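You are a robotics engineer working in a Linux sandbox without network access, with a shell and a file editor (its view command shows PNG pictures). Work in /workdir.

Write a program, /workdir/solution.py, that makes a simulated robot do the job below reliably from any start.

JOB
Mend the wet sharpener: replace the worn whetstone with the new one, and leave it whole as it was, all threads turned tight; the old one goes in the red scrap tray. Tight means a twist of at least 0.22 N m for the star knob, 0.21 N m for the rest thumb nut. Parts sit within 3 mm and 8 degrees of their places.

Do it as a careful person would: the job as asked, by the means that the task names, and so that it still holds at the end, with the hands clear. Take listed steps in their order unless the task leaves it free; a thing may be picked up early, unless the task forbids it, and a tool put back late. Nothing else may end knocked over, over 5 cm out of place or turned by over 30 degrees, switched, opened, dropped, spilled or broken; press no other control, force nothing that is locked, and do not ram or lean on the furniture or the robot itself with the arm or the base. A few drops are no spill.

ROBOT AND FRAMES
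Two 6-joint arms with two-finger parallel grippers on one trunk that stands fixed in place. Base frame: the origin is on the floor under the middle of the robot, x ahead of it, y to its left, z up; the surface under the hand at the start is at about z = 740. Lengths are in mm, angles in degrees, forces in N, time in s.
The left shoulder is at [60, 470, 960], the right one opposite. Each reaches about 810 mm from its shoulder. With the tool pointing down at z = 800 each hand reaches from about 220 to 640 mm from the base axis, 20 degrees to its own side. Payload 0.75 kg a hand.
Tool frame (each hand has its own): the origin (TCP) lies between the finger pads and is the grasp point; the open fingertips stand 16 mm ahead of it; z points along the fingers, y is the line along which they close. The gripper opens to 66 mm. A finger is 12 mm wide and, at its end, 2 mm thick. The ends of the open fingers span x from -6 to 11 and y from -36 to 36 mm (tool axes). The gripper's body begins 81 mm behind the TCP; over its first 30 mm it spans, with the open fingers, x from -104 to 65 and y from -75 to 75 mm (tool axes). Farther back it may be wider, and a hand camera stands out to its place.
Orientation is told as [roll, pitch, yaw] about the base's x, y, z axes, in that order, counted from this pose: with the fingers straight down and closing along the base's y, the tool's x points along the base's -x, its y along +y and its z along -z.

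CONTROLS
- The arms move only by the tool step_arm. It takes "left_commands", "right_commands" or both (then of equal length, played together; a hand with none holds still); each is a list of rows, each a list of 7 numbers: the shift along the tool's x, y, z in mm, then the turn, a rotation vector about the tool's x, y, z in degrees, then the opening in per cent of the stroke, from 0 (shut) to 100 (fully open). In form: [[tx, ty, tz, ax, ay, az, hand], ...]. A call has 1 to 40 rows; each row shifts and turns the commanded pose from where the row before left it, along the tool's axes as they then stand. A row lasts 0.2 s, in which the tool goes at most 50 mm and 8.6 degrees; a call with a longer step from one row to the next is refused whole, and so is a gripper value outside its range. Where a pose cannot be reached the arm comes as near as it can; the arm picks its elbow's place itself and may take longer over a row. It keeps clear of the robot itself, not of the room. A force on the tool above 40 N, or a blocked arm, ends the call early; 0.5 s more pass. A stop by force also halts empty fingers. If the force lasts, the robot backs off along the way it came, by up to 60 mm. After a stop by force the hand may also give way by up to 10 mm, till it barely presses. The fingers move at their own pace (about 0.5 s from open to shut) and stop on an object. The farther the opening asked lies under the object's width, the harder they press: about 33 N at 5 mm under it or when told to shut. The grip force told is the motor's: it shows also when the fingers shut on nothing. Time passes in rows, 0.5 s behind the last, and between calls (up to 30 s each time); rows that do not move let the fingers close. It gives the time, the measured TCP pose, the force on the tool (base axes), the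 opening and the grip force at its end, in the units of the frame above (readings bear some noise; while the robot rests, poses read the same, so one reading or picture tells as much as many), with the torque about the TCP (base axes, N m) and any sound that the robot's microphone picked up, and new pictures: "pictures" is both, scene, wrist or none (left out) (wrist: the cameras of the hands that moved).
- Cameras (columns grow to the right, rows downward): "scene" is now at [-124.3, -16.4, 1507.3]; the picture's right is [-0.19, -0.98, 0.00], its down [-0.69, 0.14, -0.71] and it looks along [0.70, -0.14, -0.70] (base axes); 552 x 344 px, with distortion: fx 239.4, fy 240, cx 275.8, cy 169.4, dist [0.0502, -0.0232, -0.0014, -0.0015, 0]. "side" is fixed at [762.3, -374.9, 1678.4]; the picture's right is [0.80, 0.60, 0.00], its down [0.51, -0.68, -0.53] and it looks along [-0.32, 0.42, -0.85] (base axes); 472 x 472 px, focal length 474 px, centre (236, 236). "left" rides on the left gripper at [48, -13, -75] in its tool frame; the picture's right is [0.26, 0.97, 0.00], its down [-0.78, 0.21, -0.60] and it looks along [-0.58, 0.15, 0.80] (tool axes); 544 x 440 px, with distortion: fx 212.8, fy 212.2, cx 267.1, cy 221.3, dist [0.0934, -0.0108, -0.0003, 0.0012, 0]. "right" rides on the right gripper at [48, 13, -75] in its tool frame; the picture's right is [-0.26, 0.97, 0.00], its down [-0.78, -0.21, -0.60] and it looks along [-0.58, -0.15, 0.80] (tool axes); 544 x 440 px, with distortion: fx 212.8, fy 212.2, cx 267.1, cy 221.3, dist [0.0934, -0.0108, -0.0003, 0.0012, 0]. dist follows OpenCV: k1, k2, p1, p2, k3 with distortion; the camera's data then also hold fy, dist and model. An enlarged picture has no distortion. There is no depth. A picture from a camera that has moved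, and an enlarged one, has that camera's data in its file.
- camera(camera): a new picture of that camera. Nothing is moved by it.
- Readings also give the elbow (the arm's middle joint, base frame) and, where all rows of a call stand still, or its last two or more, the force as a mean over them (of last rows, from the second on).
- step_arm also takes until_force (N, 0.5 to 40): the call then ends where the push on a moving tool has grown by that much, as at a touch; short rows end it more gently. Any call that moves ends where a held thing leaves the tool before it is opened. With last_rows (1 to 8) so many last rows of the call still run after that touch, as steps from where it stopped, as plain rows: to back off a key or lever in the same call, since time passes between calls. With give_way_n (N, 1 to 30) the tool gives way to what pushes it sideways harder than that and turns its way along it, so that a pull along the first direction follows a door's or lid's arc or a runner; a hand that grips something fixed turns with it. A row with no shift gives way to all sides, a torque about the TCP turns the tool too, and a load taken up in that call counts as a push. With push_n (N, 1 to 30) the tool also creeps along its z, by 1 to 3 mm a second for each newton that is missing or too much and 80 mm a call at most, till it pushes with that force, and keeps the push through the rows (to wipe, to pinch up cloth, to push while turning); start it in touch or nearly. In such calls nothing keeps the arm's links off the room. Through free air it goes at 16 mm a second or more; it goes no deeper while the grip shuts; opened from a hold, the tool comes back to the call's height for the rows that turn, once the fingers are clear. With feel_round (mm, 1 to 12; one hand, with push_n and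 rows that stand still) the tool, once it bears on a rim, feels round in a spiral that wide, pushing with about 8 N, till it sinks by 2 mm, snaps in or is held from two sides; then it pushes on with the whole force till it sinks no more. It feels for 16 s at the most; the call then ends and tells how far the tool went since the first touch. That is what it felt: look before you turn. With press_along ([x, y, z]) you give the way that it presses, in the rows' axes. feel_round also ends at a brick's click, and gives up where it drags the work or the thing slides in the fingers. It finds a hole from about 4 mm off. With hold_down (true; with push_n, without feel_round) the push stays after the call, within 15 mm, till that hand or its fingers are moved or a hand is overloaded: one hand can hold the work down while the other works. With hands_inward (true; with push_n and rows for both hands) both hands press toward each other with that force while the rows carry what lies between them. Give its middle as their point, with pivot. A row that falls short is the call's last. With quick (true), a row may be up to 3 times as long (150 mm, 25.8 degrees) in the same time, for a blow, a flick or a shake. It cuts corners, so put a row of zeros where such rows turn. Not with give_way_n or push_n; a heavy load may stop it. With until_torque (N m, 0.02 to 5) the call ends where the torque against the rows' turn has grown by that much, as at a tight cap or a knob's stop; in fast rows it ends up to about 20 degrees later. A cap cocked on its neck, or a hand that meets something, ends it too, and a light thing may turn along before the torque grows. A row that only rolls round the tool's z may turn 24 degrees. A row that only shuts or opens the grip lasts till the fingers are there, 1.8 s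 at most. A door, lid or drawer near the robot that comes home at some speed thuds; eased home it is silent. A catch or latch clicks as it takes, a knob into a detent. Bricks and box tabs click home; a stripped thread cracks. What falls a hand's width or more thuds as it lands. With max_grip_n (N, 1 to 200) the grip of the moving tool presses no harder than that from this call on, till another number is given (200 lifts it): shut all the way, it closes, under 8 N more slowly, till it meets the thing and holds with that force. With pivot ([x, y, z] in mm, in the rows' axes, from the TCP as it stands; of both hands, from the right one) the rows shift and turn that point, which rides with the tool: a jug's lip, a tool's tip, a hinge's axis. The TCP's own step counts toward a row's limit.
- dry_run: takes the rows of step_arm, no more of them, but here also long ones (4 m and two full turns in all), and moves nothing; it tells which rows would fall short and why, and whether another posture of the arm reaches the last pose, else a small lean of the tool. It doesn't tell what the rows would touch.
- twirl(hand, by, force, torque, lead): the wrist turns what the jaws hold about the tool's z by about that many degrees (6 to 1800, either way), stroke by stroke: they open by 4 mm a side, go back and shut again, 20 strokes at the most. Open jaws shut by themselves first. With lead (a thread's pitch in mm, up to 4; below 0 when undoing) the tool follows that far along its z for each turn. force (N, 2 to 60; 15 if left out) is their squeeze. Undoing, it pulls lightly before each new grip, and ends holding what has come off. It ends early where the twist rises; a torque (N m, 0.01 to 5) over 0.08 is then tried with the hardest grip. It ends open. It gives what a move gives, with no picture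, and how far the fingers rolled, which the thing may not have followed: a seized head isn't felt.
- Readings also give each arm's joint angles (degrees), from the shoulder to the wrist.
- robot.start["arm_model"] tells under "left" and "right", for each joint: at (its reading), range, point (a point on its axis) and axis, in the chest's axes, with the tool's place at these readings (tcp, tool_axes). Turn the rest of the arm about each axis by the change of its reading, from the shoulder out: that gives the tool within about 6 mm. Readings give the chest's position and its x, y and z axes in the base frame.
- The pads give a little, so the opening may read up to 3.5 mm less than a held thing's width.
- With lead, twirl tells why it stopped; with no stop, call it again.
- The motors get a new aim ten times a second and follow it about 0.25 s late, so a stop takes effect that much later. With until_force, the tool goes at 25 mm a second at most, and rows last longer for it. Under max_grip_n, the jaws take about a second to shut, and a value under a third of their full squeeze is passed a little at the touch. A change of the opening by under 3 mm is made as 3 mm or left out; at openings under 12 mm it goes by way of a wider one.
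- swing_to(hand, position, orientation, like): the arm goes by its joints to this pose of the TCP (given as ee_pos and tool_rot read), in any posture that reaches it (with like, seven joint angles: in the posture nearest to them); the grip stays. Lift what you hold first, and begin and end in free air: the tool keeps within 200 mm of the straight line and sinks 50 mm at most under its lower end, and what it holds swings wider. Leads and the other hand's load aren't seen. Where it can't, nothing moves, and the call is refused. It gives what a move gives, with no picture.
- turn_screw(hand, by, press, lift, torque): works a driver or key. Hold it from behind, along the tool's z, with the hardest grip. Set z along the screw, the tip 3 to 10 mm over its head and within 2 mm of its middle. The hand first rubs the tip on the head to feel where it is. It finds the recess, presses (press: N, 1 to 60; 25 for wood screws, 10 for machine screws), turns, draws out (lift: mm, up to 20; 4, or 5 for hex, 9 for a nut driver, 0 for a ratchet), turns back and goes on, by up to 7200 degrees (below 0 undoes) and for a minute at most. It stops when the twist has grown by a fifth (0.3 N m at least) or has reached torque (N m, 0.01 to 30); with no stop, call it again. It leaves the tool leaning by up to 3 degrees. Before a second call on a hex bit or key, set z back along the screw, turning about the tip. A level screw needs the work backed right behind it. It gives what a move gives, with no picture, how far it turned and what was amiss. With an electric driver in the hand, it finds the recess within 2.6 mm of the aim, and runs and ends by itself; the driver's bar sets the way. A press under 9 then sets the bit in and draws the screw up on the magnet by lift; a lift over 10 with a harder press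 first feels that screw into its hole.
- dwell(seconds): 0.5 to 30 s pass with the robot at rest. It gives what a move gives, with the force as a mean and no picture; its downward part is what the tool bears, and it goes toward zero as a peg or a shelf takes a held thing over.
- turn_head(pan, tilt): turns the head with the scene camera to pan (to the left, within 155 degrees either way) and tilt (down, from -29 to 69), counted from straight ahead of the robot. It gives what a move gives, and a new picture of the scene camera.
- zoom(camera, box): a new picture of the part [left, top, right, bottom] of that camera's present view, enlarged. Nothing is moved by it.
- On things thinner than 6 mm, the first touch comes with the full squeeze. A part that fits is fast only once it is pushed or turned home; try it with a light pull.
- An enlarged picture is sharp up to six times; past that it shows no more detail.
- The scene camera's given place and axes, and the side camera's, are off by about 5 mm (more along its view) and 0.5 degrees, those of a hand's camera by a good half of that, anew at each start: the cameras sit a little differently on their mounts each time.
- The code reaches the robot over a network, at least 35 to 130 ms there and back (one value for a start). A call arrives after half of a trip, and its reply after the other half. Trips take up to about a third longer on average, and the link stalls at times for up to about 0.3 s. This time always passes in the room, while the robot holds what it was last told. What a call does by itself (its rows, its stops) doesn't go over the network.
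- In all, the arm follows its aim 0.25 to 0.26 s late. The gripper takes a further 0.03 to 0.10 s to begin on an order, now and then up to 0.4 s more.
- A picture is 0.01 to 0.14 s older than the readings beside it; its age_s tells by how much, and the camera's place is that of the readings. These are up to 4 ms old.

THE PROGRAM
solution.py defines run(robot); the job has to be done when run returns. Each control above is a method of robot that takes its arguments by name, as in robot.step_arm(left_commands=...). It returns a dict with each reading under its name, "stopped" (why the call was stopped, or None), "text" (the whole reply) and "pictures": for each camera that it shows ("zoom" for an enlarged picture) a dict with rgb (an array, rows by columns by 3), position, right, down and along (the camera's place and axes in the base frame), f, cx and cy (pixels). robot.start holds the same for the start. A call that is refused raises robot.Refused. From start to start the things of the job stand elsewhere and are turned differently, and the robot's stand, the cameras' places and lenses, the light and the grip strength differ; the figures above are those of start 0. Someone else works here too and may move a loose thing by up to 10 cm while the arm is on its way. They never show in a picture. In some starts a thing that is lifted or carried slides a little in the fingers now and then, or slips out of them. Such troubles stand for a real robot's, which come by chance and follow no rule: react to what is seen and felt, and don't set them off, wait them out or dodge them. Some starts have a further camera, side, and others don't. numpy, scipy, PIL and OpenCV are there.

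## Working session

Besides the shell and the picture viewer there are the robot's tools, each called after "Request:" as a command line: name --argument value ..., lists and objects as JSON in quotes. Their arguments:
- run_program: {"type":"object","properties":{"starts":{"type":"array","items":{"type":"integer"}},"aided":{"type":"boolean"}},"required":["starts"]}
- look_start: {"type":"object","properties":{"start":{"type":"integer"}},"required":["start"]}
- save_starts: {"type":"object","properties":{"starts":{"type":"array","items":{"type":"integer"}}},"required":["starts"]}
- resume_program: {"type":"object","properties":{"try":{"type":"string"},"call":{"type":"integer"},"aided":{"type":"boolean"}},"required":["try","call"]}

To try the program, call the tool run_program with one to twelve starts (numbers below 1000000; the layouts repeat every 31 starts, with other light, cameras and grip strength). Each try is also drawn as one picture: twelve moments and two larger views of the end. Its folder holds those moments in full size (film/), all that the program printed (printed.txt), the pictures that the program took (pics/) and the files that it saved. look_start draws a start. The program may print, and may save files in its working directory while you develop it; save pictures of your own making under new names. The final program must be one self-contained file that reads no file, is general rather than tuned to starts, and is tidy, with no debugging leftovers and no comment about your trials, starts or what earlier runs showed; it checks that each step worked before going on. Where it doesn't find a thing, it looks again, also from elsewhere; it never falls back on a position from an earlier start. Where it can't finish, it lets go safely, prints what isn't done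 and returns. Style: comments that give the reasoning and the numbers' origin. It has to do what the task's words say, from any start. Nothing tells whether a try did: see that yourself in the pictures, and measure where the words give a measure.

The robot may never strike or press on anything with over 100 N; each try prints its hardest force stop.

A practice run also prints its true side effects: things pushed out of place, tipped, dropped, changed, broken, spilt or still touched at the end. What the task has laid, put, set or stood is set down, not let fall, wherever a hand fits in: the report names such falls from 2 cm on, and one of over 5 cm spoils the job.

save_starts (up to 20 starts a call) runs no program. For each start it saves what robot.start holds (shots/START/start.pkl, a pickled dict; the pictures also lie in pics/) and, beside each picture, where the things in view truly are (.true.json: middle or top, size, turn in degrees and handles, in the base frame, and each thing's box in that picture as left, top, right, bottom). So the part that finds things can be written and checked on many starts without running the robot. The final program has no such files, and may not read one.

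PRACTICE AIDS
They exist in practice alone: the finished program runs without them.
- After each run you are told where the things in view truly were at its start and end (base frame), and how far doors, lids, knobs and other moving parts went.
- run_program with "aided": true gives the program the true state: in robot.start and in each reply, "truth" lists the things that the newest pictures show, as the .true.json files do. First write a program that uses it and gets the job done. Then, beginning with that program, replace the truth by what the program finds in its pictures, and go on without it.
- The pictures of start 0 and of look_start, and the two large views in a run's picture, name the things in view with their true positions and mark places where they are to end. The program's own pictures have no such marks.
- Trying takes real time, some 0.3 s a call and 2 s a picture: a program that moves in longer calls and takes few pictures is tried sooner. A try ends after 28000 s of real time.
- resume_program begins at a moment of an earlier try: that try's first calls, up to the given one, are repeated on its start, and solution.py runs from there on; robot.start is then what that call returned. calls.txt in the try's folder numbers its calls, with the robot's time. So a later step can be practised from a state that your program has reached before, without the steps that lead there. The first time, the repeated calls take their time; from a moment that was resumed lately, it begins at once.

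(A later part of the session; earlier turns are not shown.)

View /workdir/v/a.png

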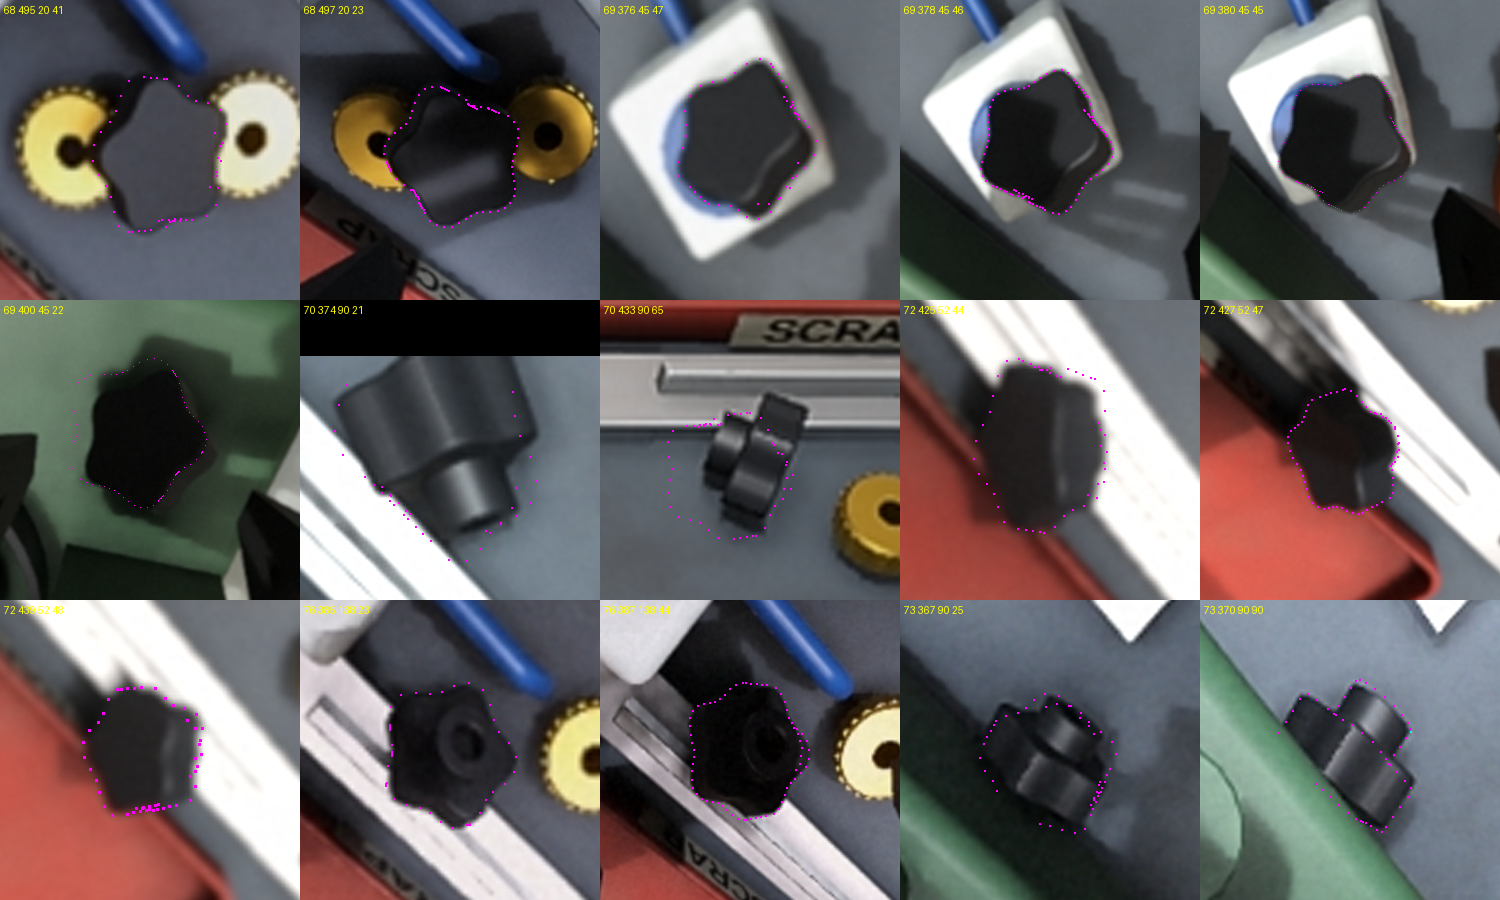

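```bash
cd /workdir && wc -l src/*.py && cat build.sh && cat dev/opt.py && cat src/1_geometry.py src/2_*.py
```

```text
  140 src/1_geometry.py
  248 src/2_shapes.py
  219 src/3_vision.py
  210 src/4_model.py
  186 src/5_arm.py
  251 src/6_hand.py
  195 src/7_bench.py
  441 src/8_job.py
 1890 total
#!/bin/bash
# ./build.sh [dev files] : final program, plus optional debug hooks
cat src/[1-8]_*.py "$@" > solution.py
UNTIL=11; VERB=0; SEED=0
DROPS={'drip feeder':.35,'left thumb nut':.9,'right thumb nut':.6,'star knob':.8,'stone flange':.5,'tool rest':.3}
PITCHES={'drip feeder':[20,40],'left thumb nut':[0,30,45],'right thumb nut':[0,30,45],'star knob':[0,30,45],'stone flange':[0,10]}
HEIGHTS={'drip feeder':(70,130)}
"""Replace the worn whetstone of the wet sharpener with the new one.

The sharpener comes apart from the top: drip feeder, two thumb nuts, tool rest, star knob and
flange are laid on its board, the worn stone goes into the tray, and the new stone and the other
parts go back in reverse order, as the leaflet shows.

The fits leave one or two millimetres, and the arms' readings are off by far more than that. So
all places come from the cameras: outline models of the sharpener and its parts are matched to the
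edges in the pictures. The match of the sharpener calibrates the hand that took the picture; the
match of a part tells where it lies, or how it sits between the fingers.

Lengths are in mm, angles in degrees, forces in N and torques in N m. A pose is a 4 x 4 matrix,
and is given in the sharpener's frame unless said otherwise: the origin lies on the board's top
under the spindle, x points to the drip feeder, y to the left and z up.
"""
from collections import namedtuple
from functools import lru_cache
from itertools import islice, product

import cv2
import numpy as np
from scipy.linalg import block_diag
from scipy.spatial import ConvexHull


class Trouble(Exception):
    """A step went wrong in a way that a fresh attempt may put right."""


class GiveUp(Exception):
    """The job cannot be carried on."""


# ------------------------------------------------------------------------------------- geometry

EX, EY, EZ = np.eye(3)
ORIGIN = np.zeros(3)
DOWN = np.diag([-1.0, 1.0, -1.0])       # the tool's axes at roll, pitch and yaw zero


def length(v):
    return np.linalg.norm(v, axis=-1)


def unit(v):
    v = np.asarray(v, float)
    return v / np.maximum(length(v), 1e-9)[..., None]


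def turn(vector):
    """The rotation matrix of a rotation vector."""
    return cv2.Rodrigues(np.radians(np.asarray(vector, float)))[0]


def turn_vector(R):
    """The rotation vector of a rotation matrix."""
    skew = np.array([R[2, 1] - R[1, 2], R[0, 2] - R[2, 0], R[1, 0] - R[0, 1]]) / 2
    return unit(skew) * np.degrees(np.arctan2(length(skew), (np.trace(R) - 1) / 2))


def frame(R=np.eye(3), place=ORIGIN):
    T = np.eye(4)
    T[:3, :3], T[:3, 3] = R, place
    return T


def at(x=0, y=0, z=0, yaw=0):
    """The pose of an upright thing."""
    return frame(turn(yaw * EZ), (x, y, z))


def down(place, yaw=0, pitch=0):
    """The pose of a tool that points down; pitch leans the hand to its camera's side."""
    return frame(turn(yaw * EZ) @ turn(-pitch * EY) @ DOWN, place)


def up(T, by):
    return at(z=by) @ T


def inverse(T):
    return frame(T[:3, :3].T, -T[:3, :3].T @ T[:3, 3])


def apply(T, points):
    return np.asarray(points, float) @ T[:3, :3].T + T[:3, 3]


def shifted(T, change, pivot):
    """T, shifted by change[:3] and turned about the pivot by change[3:]."""
    R = turn(change[3:])
    return frame(R, pivot + change[:3] - R @ pivot) @ T


def offset(T, reference, point=ORIGIN):
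    """The shift (of a point that rides with the pose) and the turn from the reference to T."""
    return np.r_[apply(T, point) - apply(reference, point),
                 turn_vector(T[:3, :3] @ reference[:3, :3].T)]


def heading(v):
    return np.degrees(np.arctan2(v[1], v[0]))


def upright(T):
    return at(*T[:3, 3], heading(T[:, 0]))


def tilt(T):
    return np.degrees(np.arccos(min(1.0, abs(T[2, 2]))))


def toppled(T):
    return T[2, 2] < 0.75       # by more than about 40 degrees


def spaced(low, high, step):
    """Even steps, none longer than step, from low to high."""
    return np.linspace(low, high, int(np.ceil(abs(high - low) / step)) + 1)


def eased(count):
    """Shares of a way, slow at both ends, with no step longer than one in count."""
    return (1 - np.cos(np.linspace(0, np.pi, int(count * np.pi / 2) + 2)[1:])) / 2


def lattice(*axes):
    return np.stack(np.meshgrid(*axes, indexing="ij"), -1).reshape(-1, len(axes))


def variances(*spreads):
    return np.diag(np.square(np.hstack(spreads).astype(float)))


def kalman(state, covariance, slope, residual, noise):
    """A state and its covariance after a measurement that differs by residual."""
    gain = covariance @ slope.T @ np.linalg.inv(slope @ covariance @ slope.T + noise)
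    return state + gain @ residual, covariance - gain @ slope @ covariance


# --------------------------------------------------------------------------------------- shapes
# A shape tells which of its edges face an eye, which lines of sight it blocks and which ground it
# covers. Edges are rows of 12 numbers: a point, the edge's direction, the outward direction and
# a tone, which is how the shape's colour differs from its background's (a direction in Lab).
# Going by colour differences rather than colours makes the match indifferent to light and cast.

ANY = (0, 0, 0)
DARK, BRIGHT = (-1, 0, 0), (1, 0, 0)
GREEN, BLUE, RED = (0, -1, 0), (0, 0, -1), (0, 0.9, 0.45)
ORANGE, BRASS = (0.1, 0.7, 0.7), (0.3, 0, 0.95)
BLACK_ON_GREEN = (-0.7, 0.7, 0)


def edge_rows(points, along, outward, tone, keep=slice(None)):
    columns = [np.broadcast_to(c, points.shape) for c in (points, along, outward, tone)]
    return np.hstack(columns)[keep]


def straight_edge(a, b, outward, tone, step):
    count = max(4, int(length(b - a) / step))
    shares = (np.arange(count) + 0.5) / count
    return edge_rows(a + shares[:, None] * (b - a), unit(b - a), outward, tone)


def compass(radius, step):
    """Angles round a circle, about step apart on it, and the outward direction at each."""
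    count = max(15, int(2 * np.pi * radius / step))
    angles = (np.arange(count) + 0.5) * 2 * np.pi / count
    return angles, np.stack([np.cos(angles), np.sin(angles), np.zeros(count)], 1)


def slab_span(eye, sights, low, high):
    """The shares of the lines of sight at which they enter and leave the range low to high."""
    sights = np.where(np.abs(sights) < 1e-9, 1e-9, sights)
    a, b = (low - eye) / sights, (high - eye) / sights
    return np.minimum(a, b), np.maximum(a, b)


def tube_span(eye, sights, radius):
    """As slab_span, for an endless tube round the z axis."""
    square = length(sights[:, :2]) ** 2 + 1e-12
    middle = -(sights[:, :2] @ eye[:2]) / square
    room = middle ** 2 - (eye[:2] @ eye[:2] - radius ** 2) / square
    half = np.sqrt(np.maximum(room, 0))
    return np.where(room > 0, middle - half, 9.0), np.where(room > 0, middle + half, -9.0)


class Round:
    """A cylinder or ring round z. show names the edges that are sharp enough to match: the rims
    top, base, bore and floor (the bore's lower end), and far, foot and side, which are the top,
    the base and the wall only where they are on the outline."""

    def __init__(self, radius, z, place=(0, 0), bore=0, tone=ANY, show=""):
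        self.radius, self.bore, self.tone, self.show = radius, bore, tone, show.split()
        self.bottom, self.top = z
        self.axis = np.array([*place, 0.0])
        self.middle = self.axis + self.top * EZ

    def edges(self, eye, step):
        eye = eye - self.axis
        for name in self.show:
            if name == "side":
                yield from self.sides(eye, step)
                continue
            radius, sign = (self.bore, -1) if name in ("bore", "floor") else (self.radius, 1)
            _, out = compass(radius, step)
            yield self.rim(eye, name, radius * out, sign * out)

    def rim(self, eye, name, ring, normals):
        """A rim is on the outline where either its wall or its face is turned to the eye."""
        z, face = (self.bottom, -EZ) if name in ("base", "foot", "floor") else (self.top, EZ)
        points = ring + z * EZ
        outlined = ((normals * (eye - points)).sum(1) > 0) != ((eye - points) @ face > 0)
        return edge_rows(self.axis + points, np.cross(EZ, normals), normals + face,
                         np.outer(outlined, self.tone), outlined | (name not in ("far", "foot")))

    def sides(self, eye, step):
        distance = length(eye[:2])
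        if distance > 1.3 * self.radius:
            for sign in (-1, 1):
                angle = np.arctan2(eye[1], eye[0]) + sign * np.arccos(self.radius / distance)
                out = np.array([np.cos(angle), np.sin(angle), 0])
                foot = self.axis + self.radius * out
                yield straight_edge(foot + (self.bottom + 0.5) * EZ, foot + (self.top - 0.5) * EZ,
                                    out, self.tone, step)

    def hides(self, eye, sights, grow):
        eye = eye - self.axis
        a, b = slab_span(eye[2], sights[:, 2], self.bottom - grow, self.top + grow)
        c, d = tube_span(eye, sights, self.radius + grow)
        enter, leave = np.maximum(np.maximum(a, c), 0), np.minimum(np.minimum(b, d), 1)
        if not self.bore:
            return enter < leave
        c, d = tube_span(eye, sights, self.bore - grow)
        return (enter < leave) & ((enter < c) | (d < leave))

    def covers(self, points):
        distance = np.hypot(points[:, 0] - self.axis[0], points[:, 1] - self.axis[1])
        return (distance <= self.radius) & (distance >= self.bore)


class Star(Round):
    """A prism whose radius swells five times round by the height of its lobes."""

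    def __init__(self, radius, lobe, z, tone):
        super().__init__(radius, z, tone=tone)
        self.lobe = lobe

    def edges(self, eye, step):
        angles, out = compass(self.radius, step)
        radius = (self.radius + self.lobe * np.cos(5 * angles))[:, None]
        swell = (-5 * self.lobe * np.sin(5 * angles))[:, None]
        ring, normals = radius * out, unit(radius * out - swell * np.cross(EZ, out))
        for name in ("far", "foot"):
            yield self.rim(eye, name, ring, normals)
        facing = (normals * (eye - ring)).sum(1)
        for k in np.flatnonzero(facing * np.roll(facing, 1) < 0):       # where the wall turns away
            k -= abs(facing[k - 1]) < abs(facing[k])
            yield straight_edge(ring[k] + self.bottom * EZ, ring[k] + self.top * EZ, normals[k],
                                self.tone, step)

    def hides(self, eye, sights, grow):
        # The shape's own edges (grow < 0) can only be hidden by its core.
        core = Round(self.radius + np.sign(grow) * self.lobe, (self.bottom, self.top))
        return core.hides(eye, sights, grow)


class Spot:
    """A flat round patch that differs in tone from what surrounds it."""

    def __init__(self, radius, z, tone, place=(0, 0)):
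        self.radius, self.tone, self.middle = radius, tone, np.array([*place, z])
        self.bottom = self.top = z

    def edges(self, eye, step):
        _, out = compass(self.radius, step)
        yield edge_rows(self.middle + self.radius * out, np.cross(EZ, out), out, self.tone)

    def hides(self, eye, sights, grow):
        return np.zeros(len(sights), bool)

    def covers(self, points):
        return np.zeros(len(points), bool)


class Block:
    """A box with edges rounded by soft; with a wall, it is open at the top. show names the edges to
    match: top, side and foot on the outline, and with crease also between two faces in view."""

    def __init__(self, x, y, z, soft=0, wall=np.inf, tone=ANY, show=""):
        self.low, self.high = np.array([x, y, z], float).T
        self.soft, self.wall, self.tone, self.show = soft, wall, tone, show.split()
        self.middle, (self.bottom, self.top) = (self.low + self.high) / 2, z

    def edges(self, eye, step):
        half = (self.high - self.low) / 2 - self.soft
        for axis in range(3):
            along, across, over = np.roll(np.eye(3), -axis, 0)
            for u, v in ((a * across, b * over) for a in (-1, 1) for b in (-1, 1)):
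                if ("foot", "side", "top")[int((u + v)[2]) + 1] in self.show:
                    middle, run = self.middle + (u + v) * half, along * half
                    for normal, outward, tone in self.rims(eye - middle, u, v):
                        rim = middle + self.soft * normal
                        yield straight_edge(rim - run, rim + run, outward, tone, step)

    def rims(self, eye, u, v):
        """How the rounded edge between the faces that look along u and v shows to the eye."""
        a, b = eye @ u, eye @ v
        if min(a, b) > self.soft:
            if "crease" in self.show:
                yield unit(u + v), u, ANY
            return
        graze = np.arccos(min(1.0, self.soft / max(np.hypot(a, b), 1e-9)))
        for angle in (np.arctan2(b, a) - graze, np.arctan2(b, a) + graze):
            if np.cos(angle) > 0 and np.sin(angle) > 0:
                normal = np.cos(angle) * u + np.sin(angle) * v
                yield normal, normal, self.tone

    def hides(self, eye, sights, grow):
        inset = 0.42 * self.soft - grow         # 1 - 1 / sqrt(3): inside the rounded corners
        enter, leave = slab_span(eye, sights, self.low + inset, self.high - inset)
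        enter, leave = np.maximum(enter.max(1), 0), leave.min(1)
        # An open box hides only what lies beyond it.
        return (enter < np.minimum(leave, 1)) & (np.isinf(self.wall) | (leave < 1))

    def covers(self, points):
        depth = np.minimum(points[:, :2] - self.low[:2], self.high[:2] - points[:, :2]).min(1)
        return (depth >= 0) & (depth <= self.wall)


class Hull:
    """A dark convex body, with some lines on it to match."""

    def __init__(self, corners, lines=()):
        self.middle, self.lines = np.mean(corners, 0), lines
        self.planes = ConvexHull(corners).equations

    def edges(self, eye, step):
        for a, b in self.lines:
            normal = unit(np.cross(b - a, eye - a))
            yield straight_edge(a, b, normal * np.sign(normal @ (a - self.middle)), DARK, step)

    def hides(self, eye, sights, grow):
        height = self.planes[:, :3] @ eye + self.planes[:, 3] - grow
        slope = sights @ self.planes[:, :3].T
        crossing = -height / np.where(np.abs(slope) < 1e-9, 1e-9, slope)
        return np.where(slope < 0, crossing, 0).max(1) < np.where(slope >= 0, crossing, 1).min(1)


class Body:
    """Shapes that move as one."""

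    def __init__(self, shapes, pose=np.eye(4)):
        self.shapes, self.pose = shapes, pose

    def moved(self, move):
        return Body(self.shapes, move @ self.pose)


class Relief:
    """A map of how high things stand on and round the board. The hands always come straight
    from above, so a hand that clears this map also has a free way there and back."""

    CELL = 2.0
    X, Y = spaced(-300, 400, CELL), spaced(-640, 640, CELL)

    def __init__(self, bodies, margin):
        """Everything counts as wider by the margin."""
        maps = [self.chart(tuple(b.shapes), *b.pose[:3, 3], heading(b.pose[:, 0])) for b in bodies]
        size = 2 * int(round(margin / self.CELL)) + 1
        disc = cv2.getStructuringElement(cv2.MORPH_ELLIPSE, (size, size))
        self.heights = cv2.dilate(np.max(maps, 0), disc)

    @staticmethod
    @lru_cache(32)
    def chart(shapes, x, y, z, yaw):
        local = apply(inverse(at(x, y, 0, yaw)), lattice(Relief.X, Relief.Y, [0]))
        tops = [np.where(shape.covers(local), shape.top + z, TABLE) for shape in shapes]
        return np.float32(np.max(tops, 0)).reshape(len(Relief.X), len(Relief.Y))

    def under(self, points):
        cells = np.rint((points[:, :2] - (self.X[0], self.Y[0])) / self.CELL).astype(int)
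        return self.heights[tuple(np.clip(cells, 0, np.subtract(self.heights.shape, 1)).T)]

    def clearance(self, points):
        return (points[:, 2] - self.under(points)).min()
```

```bash
cd /workdir && cat src/3_*.py src/4_*.py
```

```text
# --------------------------------------------------------------------------------------- vision

# move: the rigid correction of the bodies; share, count: the edge points that found an edge in
# the picture; covariance: of the correction.
Match = namedtuple("Match", "move share count covariance")
SWELL = 0.5


class View:
    """A picture with its camera. told is the camera's pose in the base frame as the robot gives
    it; pose is the best knowledge of it."""

    def __init__(self, picture):
        # The power lifts the shadows, in which the hand's own work mostly lies.
        rgb = (np.ascontiguousarray(picture["rgb"], np.float32) / 255) ** 0.7
        self.lab = cv2.cvtColor(cv2.GaussianBlur(rgb, (0, 0), 0.7), cv2.COLOR_RGB2Lab)
        self.size = np.array(rgb.shape[1::-1])
        self.focal = np.array([picture["f"], picture.get("fy", picture["f"])])
        self.centre = np.array([picture["cx"], picture["cy"]]) - 0.5    # counts from pixel middles
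        self.distortion = picture.get("dist", np.zeros(5))
        u, _, v = np.linalg.svd(np.transpose([picture[k] for k in ("right", "down", "along")]))
        self.pose = self.told = frame(u @ v, picture["position"])

    @property
    def eye(self):
        return self.pose[:3, 3]

    def pixel_size(self, point):
        return length(point - self.eye) / self.focal[0]

    def project(self, points):
        local = (points - self.eye) @ self.pose[:3, :3]
        depth = np.maximum(local[..., 2], 1e-3)
        x, y = local[..., 0] / depth, local[..., 1] / depth
        square = np.minimum(x * x + y * y, 4.0)     # the lens polynomial folds back farther out
        k1, k2, p1, p2, k3 = self.distortion
        radial = 1 + square * (k1 + square * (k2 + square * k3))
        u = x * radial + 2 * p1 * x * y + p2 * (square + 2 * x * x)
        v = y * radial + 2 * p2 * x * y + p1 * (square + 2 * y * y)
        return np.stack([u, v], -1) * self.focal + self.centre

    def shows(self, points):
        pixels = self.project(points)
        ahead = unit(points - self.eye) @ self.pose[:3, 2] > 0.45
        return ahead & ((pixels > 3) & (pixels < self.size - 4)).all(-1)

    def gradients(self, blur):
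        """The colour step across and down the picture, scaled to the height of a sharp edge."""
        lab = cv2.GaussianBlur(self.lab, (0, 0), blur)
        return [cv2.Sobel(lab, -1, *order) / 8 * 2.5 * blur for order in ((1, 0), (0, 1))]


def hidden(eye, points, bodies, grow, short):
    """Which points lie behind the bodies, were these larger by grow. The last stretch (short) of
    each line of sight is left out, so that a thing doesn't hide what it merely touches."""
    sights = points - eye - short * unit(points - eye)
    result = np.zeros(len(points), bool)
    for body in bodies:
        local_eye, local_sights = apply(inverse(body.pose), eye), sights @ body.pose[:3, :3]
        for shape in body.shapes:
            result |= shape.hides(local_eye, local_sights, grow)
    return result


class Outline:
    """Points on the edges that the bodies show to a camera, some pixels (spacing) apart, each
    with its tone and with the outward normal of its edge in the picture. With others given, it
    holds only the points that are in the picture and not behind those."""

    def __init__(self, view, bodies, others=None, spacing=4.0):
        rows = [np.zeros((0, 12))]
        for body in bodies:
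            eye, R = apply(inverse(body.pose), view.eye), body.pose[:3, :3]
            for shape in body.shapes:
                step = spacing * view.pixel_size(apply(body.pose, shape.middle))
                rows += [np.hstack([apply(body.pose, e[:, :3]), e[:, 3:6] @ R.T, e[:, 6:9] @ R.T,
                                    e[:, 9:]]) for e in shape.edges(eye, step)]
        rows = np.vstack(rows)
        if others is not None:
            rows = rows[view.shows(rows[:, :3])]
            rows = rows[~hidden(view.eye, rows[:, :3], others, 0.7, 5)]
        rows = rows[~hidden(view.eye, rows[:, :3], bodies, -0.25, 0.3)]
        self.points, along, outward, self.tones = np.split(rows, 4, axis=1)
        self.pixels = view.project(self.points)
        self.tangents = unit(view.project(self.points + 0.1 * along) - self.pixels)
        normals = self.tangents[:, ::-1] * (1, -1)
        outward = view.project(self.points + 0.1 * outward) - self.pixels
        self.normals = normals * np.where((outward * normals).sum(1) < 0, -1, 1)[:, None]

    def contrast(self, steps):
        """How well the colour steps from outside to inside agree with the points' tones."""
        toned = np.maximum((steps * self.tones).sum(-1), 0)
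        return np.where(self.tones.any(1), toned, length(steps))

    def nearby_edges(self, view, reach):
        """The four strongest edges within reach (pixels) of each point: their distance along the
        normal, and a weight that is a half for a step of 6 in Lab. Steps under 2.5 are grain."""
        distances = np.arange(-reach - 2, reach + 2.1, 0.5)
        line = self.pixels + distances[:, None, None] * self.normals
        colours = np.mean([sample(view.lab, line + aside * self.tangents)
                           for aside in (-1.2, 0, 1.2)], 0)
        profile = self.contrast(colours[:-4] - colours[4:]).T
        before, middle, after = profile[:, :-2], profile[:, 1:-1], profile[:, 2:]
        height = np.where((middle > before) & (middle >= after) & (middle > 2.5), middle, 0)
        bend = np.minimum(before - 2 * middle + after, -1e-6)
        peak = np.where(height > 0, distances[3:-3] + 0.25 * (before - after) / bend, 0)
        best = np.argsort(-height, 1)[:, :4]
        peak, height = np.take_along_axis(peak, best, 1), np.take_along_axis(height, best, 1)
        return peak, height / (height + 6)

    def sway(self, view, pivot):
        """How far each point moves along its normal per mm of shift and per degree of turn."""
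        shifts = np.transpose([((view.project(self.points + 0.01 * axis) - self.pixels)
                                * self.normals).sum(1) / 0.01 for axis in np.eye(3)])
        return np.hstack([shifts, np.radians(np.cross(self.points - pivot, shifts))])

    def scores(self, view, gradients, placings):
        """For each placing of all the points: how well the picture's edges run through them."""
        right, below = (sample(g, view.project(placings), cv2.BORDER_CONSTANT) for g in gradients)
        across = -right * self.normals[:, :1] - below * self.normals[:, 1:]
        along = length(right * self.tangents[:, :1] + below * self.tangents[:, 1:])
        # An edge of any tone is met by chance more often, so it counts half.
        strength = self.contrast(across) * np.where(self.tones.any(1), 1, 0.5)
        strength = np.maximum(strength - along, 0)
        # Edges that run alike say the same, so each direction counts as much as any other.
        weights = 1 / (np.abs(self.normals @ self.normals.T) ** 16).sum(1)
        return strength / (strength + 8) @ weights / weights.sum()


def sample(image, pixels, border=cv2.BORDER_REPLICATE):
    pixels = np.clip(pixels, -9, 9999).astype(np.float32)
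    return cv2.remap(image, pixels[..., 0], pixels[..., 1], cv2.INTER_LINEAR, borderMode=border)


def match(view, bodies, others, pivot, covariance, reaches, move=np.eye(4)):
    """Move the bodies, as far as the covariance (of shift and turn about the pivot) makes likely,
    so that their outline lies on the picture's edges. Each point pulls toward the edges near it,
    ever more narrowly, so that shadows and strange edges lose their hold."""
    # Blur and glints make a thing look larger or smaller by half a pixel or so. This is a seventh
    # unknown, so that it isn't taken for distance.
    prior = np.linalg.inv(block_diag(covariance, SWELL ** 2))
    for reach in reaches:
        outline = Outline(view, [body.moved(move) for body in bodies], others)
        if len(outline.points) < 8:
            return Match(np.eye(4), 0, 0, covariance)
        distances, weights = outline.nearby_edges(view, reach)
        sway = np.column_stack([outline.sway(view, apply(move, pivot)), np.ones(len(weights))])
        change, pull_home = np.zeros(7), -prior[:, :6] @ offset(move, np.eye(4), pivot)
        for width in np.geomspace(reach / 2, 0.7, 7):
            near = weights * np.exp(-0.5 * ((distances - (sway @ change)[:, None]) / width) ** 2)
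            # 0.15 stands for "none of these edges"; neighbours err alike, so four count as one.
            near /= (near.sum(1, keepdims=True) + 0.15) * 4 * width ** 2
            information = sway.T * near.sum(1) @ sway + prior
            change = np.linalg.solve(information, sway.T @ (near * distances).sum(1) + pull_home)
        move = shifted(move, change[:6], apply(move, pivot))
    found = ((np.abs(distances - (sway @ change)[:, None]) < 1.2) & (weights > 0)).any(1)
    return Match(move, found.mean(), found.sum(), np.linalg.inv(information)[:6, :6])


def best_moves(view, bodies, others, moves, blur):
    """Of the given rigid moves, the eight that lay the bodies' outline best on the picture, best
    first. Moves that lay it within 7 pixels of a better one lead to the same match."""
    outline = Outline(view, bodies, others, spacing=6)
    if len(moves) == 1 or not len(outline.points):
        return [np.eye(4)]
    moves, best = np.array(moves), []
    placings = outline.points @ moves[:, :3, :3].transpose(0, 2, 1) + moves[:, None, :3, 3]
    scores, pixels = outline.scores(view, view.gradients(blur), placings), view.project(placings)
    while len(best) < 8 and scores.max() >= 0:
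        best.append(moves[scores.argmax()])
        scores[length(pixels - pixels[scores.argmax()]).max(1) < 7] = -1
    return best


def fit(view, body, others, moves, covariance, reaches=(6, 3)):
    """The body's pose and its match, starting from the best of the given moves. A later start
    has to end better than an earlier one by more points than chance would give it."""
    found = None
    for start in best_moves(view, [body], others, moves, 1.5):
        trial = match(view, [body], others, body.pose[:3, 3], covariance, reaches, start)
        if found is None or trial.count > found.count + 3:
            found = trial
    return found.move @ body.pose, found


def aim_camera(view, bodies, others, span, covariance):
    """Correct the view's pose by bodies whose places are known. The camera may be turned by up
    to span degrees from where it is believed to point."""
    if span:
        sweep = spaced(-span, span, span / 7)
        turns = lattice(sweep, sweep, sweep[3:-3:2]) @ view.pose[:3, :3].T
        moves = [shifted(np.eye(4), np.r_[ORIGIN, vector], view.eye) for vector in turns]
        view.pose = inverse(best_moves(view, bodies, others, moves, 2.2)[0]) @ view.pose
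    found = match(view, bodies, others, view.eye, covariance, (8, 4, 3) if span else (6, 3))
    view.pose = inverse(found.move) @ view.pose
    return found


def likely_poses(view, shapes, centre, span, turns, support):
    """The best few poses for the shapes within span (in x and y) of the centre, best first. They
    lie as in one of the turns, at the height that support gives for that turn and the places."""
    pixel, gradients, found = view.pixel_size(centre), view.gradients(1.4), []
    # The outline changes with the line of sight, so the area is split in tiles of 60 pixels.
    tiles = np.ceil(np.multiply(span, (2, 2)) / (60 * pixel))
    half = span / tiles
    shifts = lattice(*(spaced(-h, h, 2.5 * pixel) for h in half), [0])
    for tile in lattice(*((2 * np.arange(n) + 1 - n) * h for n, h in zip(tiles, half)), [0]):
        places = centre + tile + shifts
        for turned in turns:
            places[:, 2] = support(turned, places)
            if not view.shows(places).any():
                break
            middle = np.median(places, 0)
            outline = Outline(view, [Body(shapes, at(*middle) @ turned)], spacing=5)
            scores = outline.scores(view, gradients, outline.points + (places - middle)[:, None])
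            found.append((scores.max(), at(*places[scores.argmax()]) @ turned))
    return [pose for _, pose in sorted(found, key=lambda pair: -pair[0])[:6]]


# ---------------------------------------------------------------------------------------- model
# The sizes are those of the sharpener, its parts and the gripper, as measured in pictures.

TABLE = -12                             # the board is 12 thick
BOARD_HEIGHT = 740 - TABLE              # over the floor; the table's height is given as 740
DECK = 75                               # the top of the green housing
MIDDLE = np.array([30.0, 0, DECK])      # of the housing; edges to match crowd round it
POSTS = ((-47, 95), (-47, -95))

SHARPENER = Body([
    Block((-120, 180), (-390, 390), (TABLE, 0), tone=DARK, show="top"),                 # board
    Block((-100, 150), (-120, 120), (4, DECK), soft=8, tone=GREEN, show="top side"),    # housing
    Round(80, (DECK, 91), bore=75.5, tone=BLACK_ON_GREEN, show="far side foot"),        # trough
    Block((83, 145), (-31, 31), (DECK, 114.6), show="top side crease"),         # feeder's socket
    Round(22.5, (DECK, 91.4)),                                      # boss that centres the stone
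    *(Round(11, (DECK, 113), post, tone=DARK, show="side") for post in POSTS),
    *(Round(4, (113, 136), post) for post in POSTS),                            # threaded studs
    *(Spot(2.75, 137, BRIGHT, post) for post in POSTS)])
SPINDLE_TOP = 134
SPINDLE = Body([Round(5, (91, SPINDLE_TOP - 1)), Spot(3, SPINDLE_TOP, BRIGHT)])
# The leaflet leans back behind the board; these steps enclose it.
LEAFLET = Body([Block((205 + 20 * k, 400), (-260, 260), (TABLE, 50 + 48 * k)) for k in range(5)])

TIPS = 16.2                             # how far the fingertips stand ahead of the TCP
PADS = np.array([2, 0, TIPS - 5])       # the middle of the pads' last 10 mm


def finger_pair(gap, corners):
    """Both fingers' corners in the tool's frame, from one finger's with y counted from its pad."""
    return [(np.array(corners) + (0, gap / 2, 0)) * (1, sign, 1) for sign in (-1, 1)]


def finger_ends(gap):
    """The fingers' last 47 mm, with the three edges of each that the hand's camera sees sharply."""
    corners = [(7.9, -0.2, 15.2), (-1.5, -0.2, 15.2), (-18, 4.3, -31.7), (7.9, 2.85, 15.2),
               (13.7, 14.7, -12.9), (-1.5, 2.85, 15.2), (21.3, 4.3, -31.7), (17.6, 22.6, -31.7),
               (-18, 22.6, -31.7)]
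    return Body([Hull(c, (c[0:2], c[1:3], c[3:5])) for c in finger_pair(gap, corners)])


# Sections through a finger, from its tip to the gripper's body: z, and the ranges of x and y.
FINGER = ((TIPS, (-2, 8), (0, 3)), (-32, (-19, 22), (4.7, 23)), (-50, (-25, 27), (6.5, 28)),
          (-81, (-25, 27), (9.5, 32)))
FINGER_SECTIONS = np.array([lattice(np.linspace(*x, 6), y, [z]) for z, x, y in FINGER])
# The gripper's body as the robot's description gives it, then the camera's mount and the wrist.
GRIPPER = np.vstack([lattice(spaced(-104, 65, 13), spaced(-75, 75, 13), [-81]),
                     lattice((-104, 70), spaced(-75, 75, 13), (-96, -111, -130, -150)),
                     lattice((-55, 0, 55), (-55, 0, 55), (-180, -210, -240))])


def fingers(gap):
    return Body([Hull(c) for c in finger_pair(gap, FINGER_SECTIONS.reshape(-1, 3))])


def hand_points(gap):
    """Points all over the hand, in the tool's frame."""
    edges = np.linspace(FINGER_SECTIONS[:-1], FINGER_SECTIONS[1:], 7).reshape(-1, 3)
    return np.vstack([GRIPPER, *finger_pair(gap, edges)])


def grips(tips, pitches, yaws=(0,), asides=(0,)):
    """Tool poses in a part's frame, with the fingertips that high over the part's base and the
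    gap's middle that far aside from its axis. Pitch gives a hand more reach."""
    return [at(yaw=yaw) @ down((0, aside, tips + 5), 0, pitch) @ frame(place=-PADS)
            for yaw in yaws for pitch in pitches for aside in asides]


def turning_grips(tips, flipped_tips):
    """Grips for a toppled part. The gripper's body clears the board while the hand leans by up to
    50 degrees to its camera's side, or 40 to the other: one grip gives a quarter turn."""
    return (grips(tips, (-90, -50, -40, 40, 50, 90), (0, 180))
            + grips(flipped_tips, (-140, -130, 130, 140, 180), (0, 180)))


ON_ITS_SIDE, UPSIDE_DOWN = -90 * EY, 180 * EY


class Part(Body):
    """A loose thing; its frame lies in the middle of its base.

    period: the turn after which it looks the same, 0 if it is round
    seat: its pose on the whole sharpener
    entry: how far over the seat its base is clear of the spindle, studs or socket
    width, opening: the gap of the fingers when they hold it, and when they come down round it
    stand: where it is best laid aside, on the left; mirrored for the right hand
    tight: the twist that the job asks for its thread
    falls: the turns by which it may come to lie leaning or toppled after a fall
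    turning: its grips for when it has toppled
    """

    def __init__(self, name, shapes, period=0, seat=None, entry=0, grips=(), width=0, opening=0,
                 weight=0, stand=None, tight=None, falls=(), turning=()):
        super().__init__(shapes, seat)
        self.name, self.period, self.seat, self.entry = name, period, seat, entry
        self.grips, self.width, self.opening, self.weight = grips, width, opening, weight
        self.stand, self.tight, self.turning = stand, tight, turning
        self.spins = [at(yaw=yaw) for yaw in range(0, 360, period or 15)]
        self.height = max(shape.top for shape in shapes)
        self.middle = self.height / 2 * EZ
        ground = lattice(*2 * [spaced(-111, 111, 2)], [0])
        self.points = np.vstack([ground[shape.covers(ground)] + z * EZ
                                 for shape in shapes for z in (shape.bottom, shape.top)])
        self.radius = length(self.points[:, :2]).max()
        self.lies = [self.lying(turn(fall)) for fall in (ORIGIN, *falls)]
        self.untouched, self.threaded = seat is not None, tight is not None

    def lying(self, R):
        """The pose in which the part, so turned, lies on level ground round the origin."""
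        return frame(R, (*-(R @ self.middle)[:2], -(self.points @ R[2]).min()))

    def lie_at(self, pose):
        """The way of lying, and the spin about the part's axis, that come nearest to the pose."""
        return max(product(self.lies, self.spins), key=lambda pair: pose[2, :3] @ np.dot(*pair)[2, :3])

    def levelled(self, pose):
        """The pose, turned exactly into the nearest way of lying."""
        lie = np.dot(*self.lie_at(pose))
        return upright(pose @ inverse(lie)) @ lie

    def next_lie(self, lie):
        """A quarter turn nearer to upright."""
        return self.lying(turn(ON_ITS_SIDE)) if lie[2, 2] < -0.5 else np.eye(4)

    def lowest(self, pose):
        return pose[2, 3] + (self.points @ pose[2, :3]).min()

    def guided(self, pose):
        """How far the part has to rise from that pose to be clear of its spindle or socket."""
        if self.seat is None or length((pose - self.seat)[:2, 3]) > 15:
            return 0
        return max(0, self.entry + self.seat[2, 3] - self.lowest(pose))


def make_feeder():
    shapes = [Block((-25, 25), (-25, 25), (0, 64.2), soft=4, show="top side"),
              Round(16.5, (64.2, 72.3), tone=BLUE, show="far side foot"),
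              Block((-62, -22), (-2.8, 2.8), (22, 27.6), soft=2.7, tone=BLUE, show="top foot"),
              Block((-69, -60), (-3, 3), (12, 26))]
    # The fingertips stay above the spout, so the feeder can be taken by either pair of faces.
    faces = (0, 90, 180, 270)
    return Part("drip feeder", shapes, 360, at(114, 0, 103), entry=11.6, width=48.9, opening=64,
                grips=grips(39, range(-40, 41, 8), faces), weight=1.6, stand=(-92, 360),
                falls=[90 * axis for axis in (EX, -EX, EY)],
                turning=grips(39, (-90, -50, -40, 40, 50, 90), faces))


def make_nut(side, post):
    shapes = [Round(13.6, (5.3, 16), tone=BRASS, show="far side foot"),
              Round(13, (15, 16), bore=4.2, show="bore"),       # anything may show through the bore
              Round(7, (0, 5.3), bore=4.8, show="base floor side")]
    return Part(side + " thumb nut", shapes, 0, at(*post, 121), entry=16, width=27.5, opening=44,
                grips=grips(5, spaced(-12, 12, 6)), weight=0.5, stand=(-92, 272), tight=0.21,
                falls=[ON_ITS_SIDE, UPSIDE_DOWN], turning=turning_grips(5.5, 0.5))


def make_rest():
    shapes = [Block((-12.7, 12.7), (-109.6, 109.6), (0, 8), tone=BRIGHT, show="top foot"),
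              Block((-3, 3), (-60, 60), (8, 19.5), show="top crease"),
              *(Spot(4.7, 8, DARK, (0, y)) for _, y in POSTS)]
    # Held a little off its middle, the rib's near end shows in the hand's camera.
    ribs = [grip @ at(x=9) for grip in grips(9.5, (0,), (90, 270))]
    return Part("tool rest", shapes, 360, at(-47, 0, 113), entry=24, width=5.4, opening=20,
                grips=ribs, weight=1.6, stand=(-44, 275), falls=[10 * EX, -10 * EX, 22 * EX, -22 * EX])


def make_knob():
    shapes = [Star(16.3, 1.87, (9.75, 21), ANY), Round(9, (0, 9.75), show="base side")]
    # One pad lies on a lobe, the other across the hollow opposite. Toppled, it may also lie on
    # its hub and two lobes.
    return Part("star knob", shapes, 72, at(0, 0, 119, -18), entry=15, width=32.4, opening=52,
                grips=grips(6, spaced(-12, 12, 6), (90, 270)), weight=0.3, stand=(100, 80),
                tight=0.22, falls=[ON_ITS_SIDE, UPSIDE_DOWN, -58 * EY], turning=turning_grips(6.5, 5.5))


def make_flange():
    shapes = [Round(28.8, (0, 4), tone=BRIGHT, show="far foot"),
              Round(12.7, (4, 14), bore=6.05, show="top bore")]
    return Part("stone flange", shapes, 0, at(0, 0, 105), entry=29, width=25.1, opening=42,
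                grips=grips(5.5, spaced(-14, 14, 7)), weight=0.7, stand=(-94, 186), falls=[18 * EY])


def make_stone(name, shapes):
    # A stone is wider than the gripper and is taken by its wall. The hand leans so that the inner
    # finger passes beside the spindle; at more than 32 degrees the stone would droop.
    return Part(name, shapes, 0, at(0, 0, 85), entry=6.4, width=39.5, opening=47,
                grips=grips(9.5, (24, 32), asides=(-45, 45)), weight=4.5, stand=(-45, 200),
                falls=[12 * EY, 26 * EY])


def make_worn_stone():
    grooves = map(Spot, (35.4, 38.5, 42, 47.9, 53, 56.9), 6 * [20], 3 * (BRIGHT, DARK))
    return make_stone("worn stone", [Round(64.7, (0, 20), bore=25, show="top"), *grooves])


def make_new_stone():
    stone = make_stone("new stone", [Round(64.7, (0, 20), bore=25, tone=ORANGE,
                                           show="top side foot bore floor")])
    stone.pose, stone.untouched = None, False
    return stone


BATTENS = Round(78, (0, 12))            # encloses the two on which the new stone waits
TRAY_FLOOR = 4


def make_tray():
    return Part("scrap tray", [Block((-93, 93), (-93, 93), (0, TRAY_FLOOR)),
                               Block((-93, 93), (-93, 93), (0, 22), 3.7, 6, RED, "top")], 90)
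```

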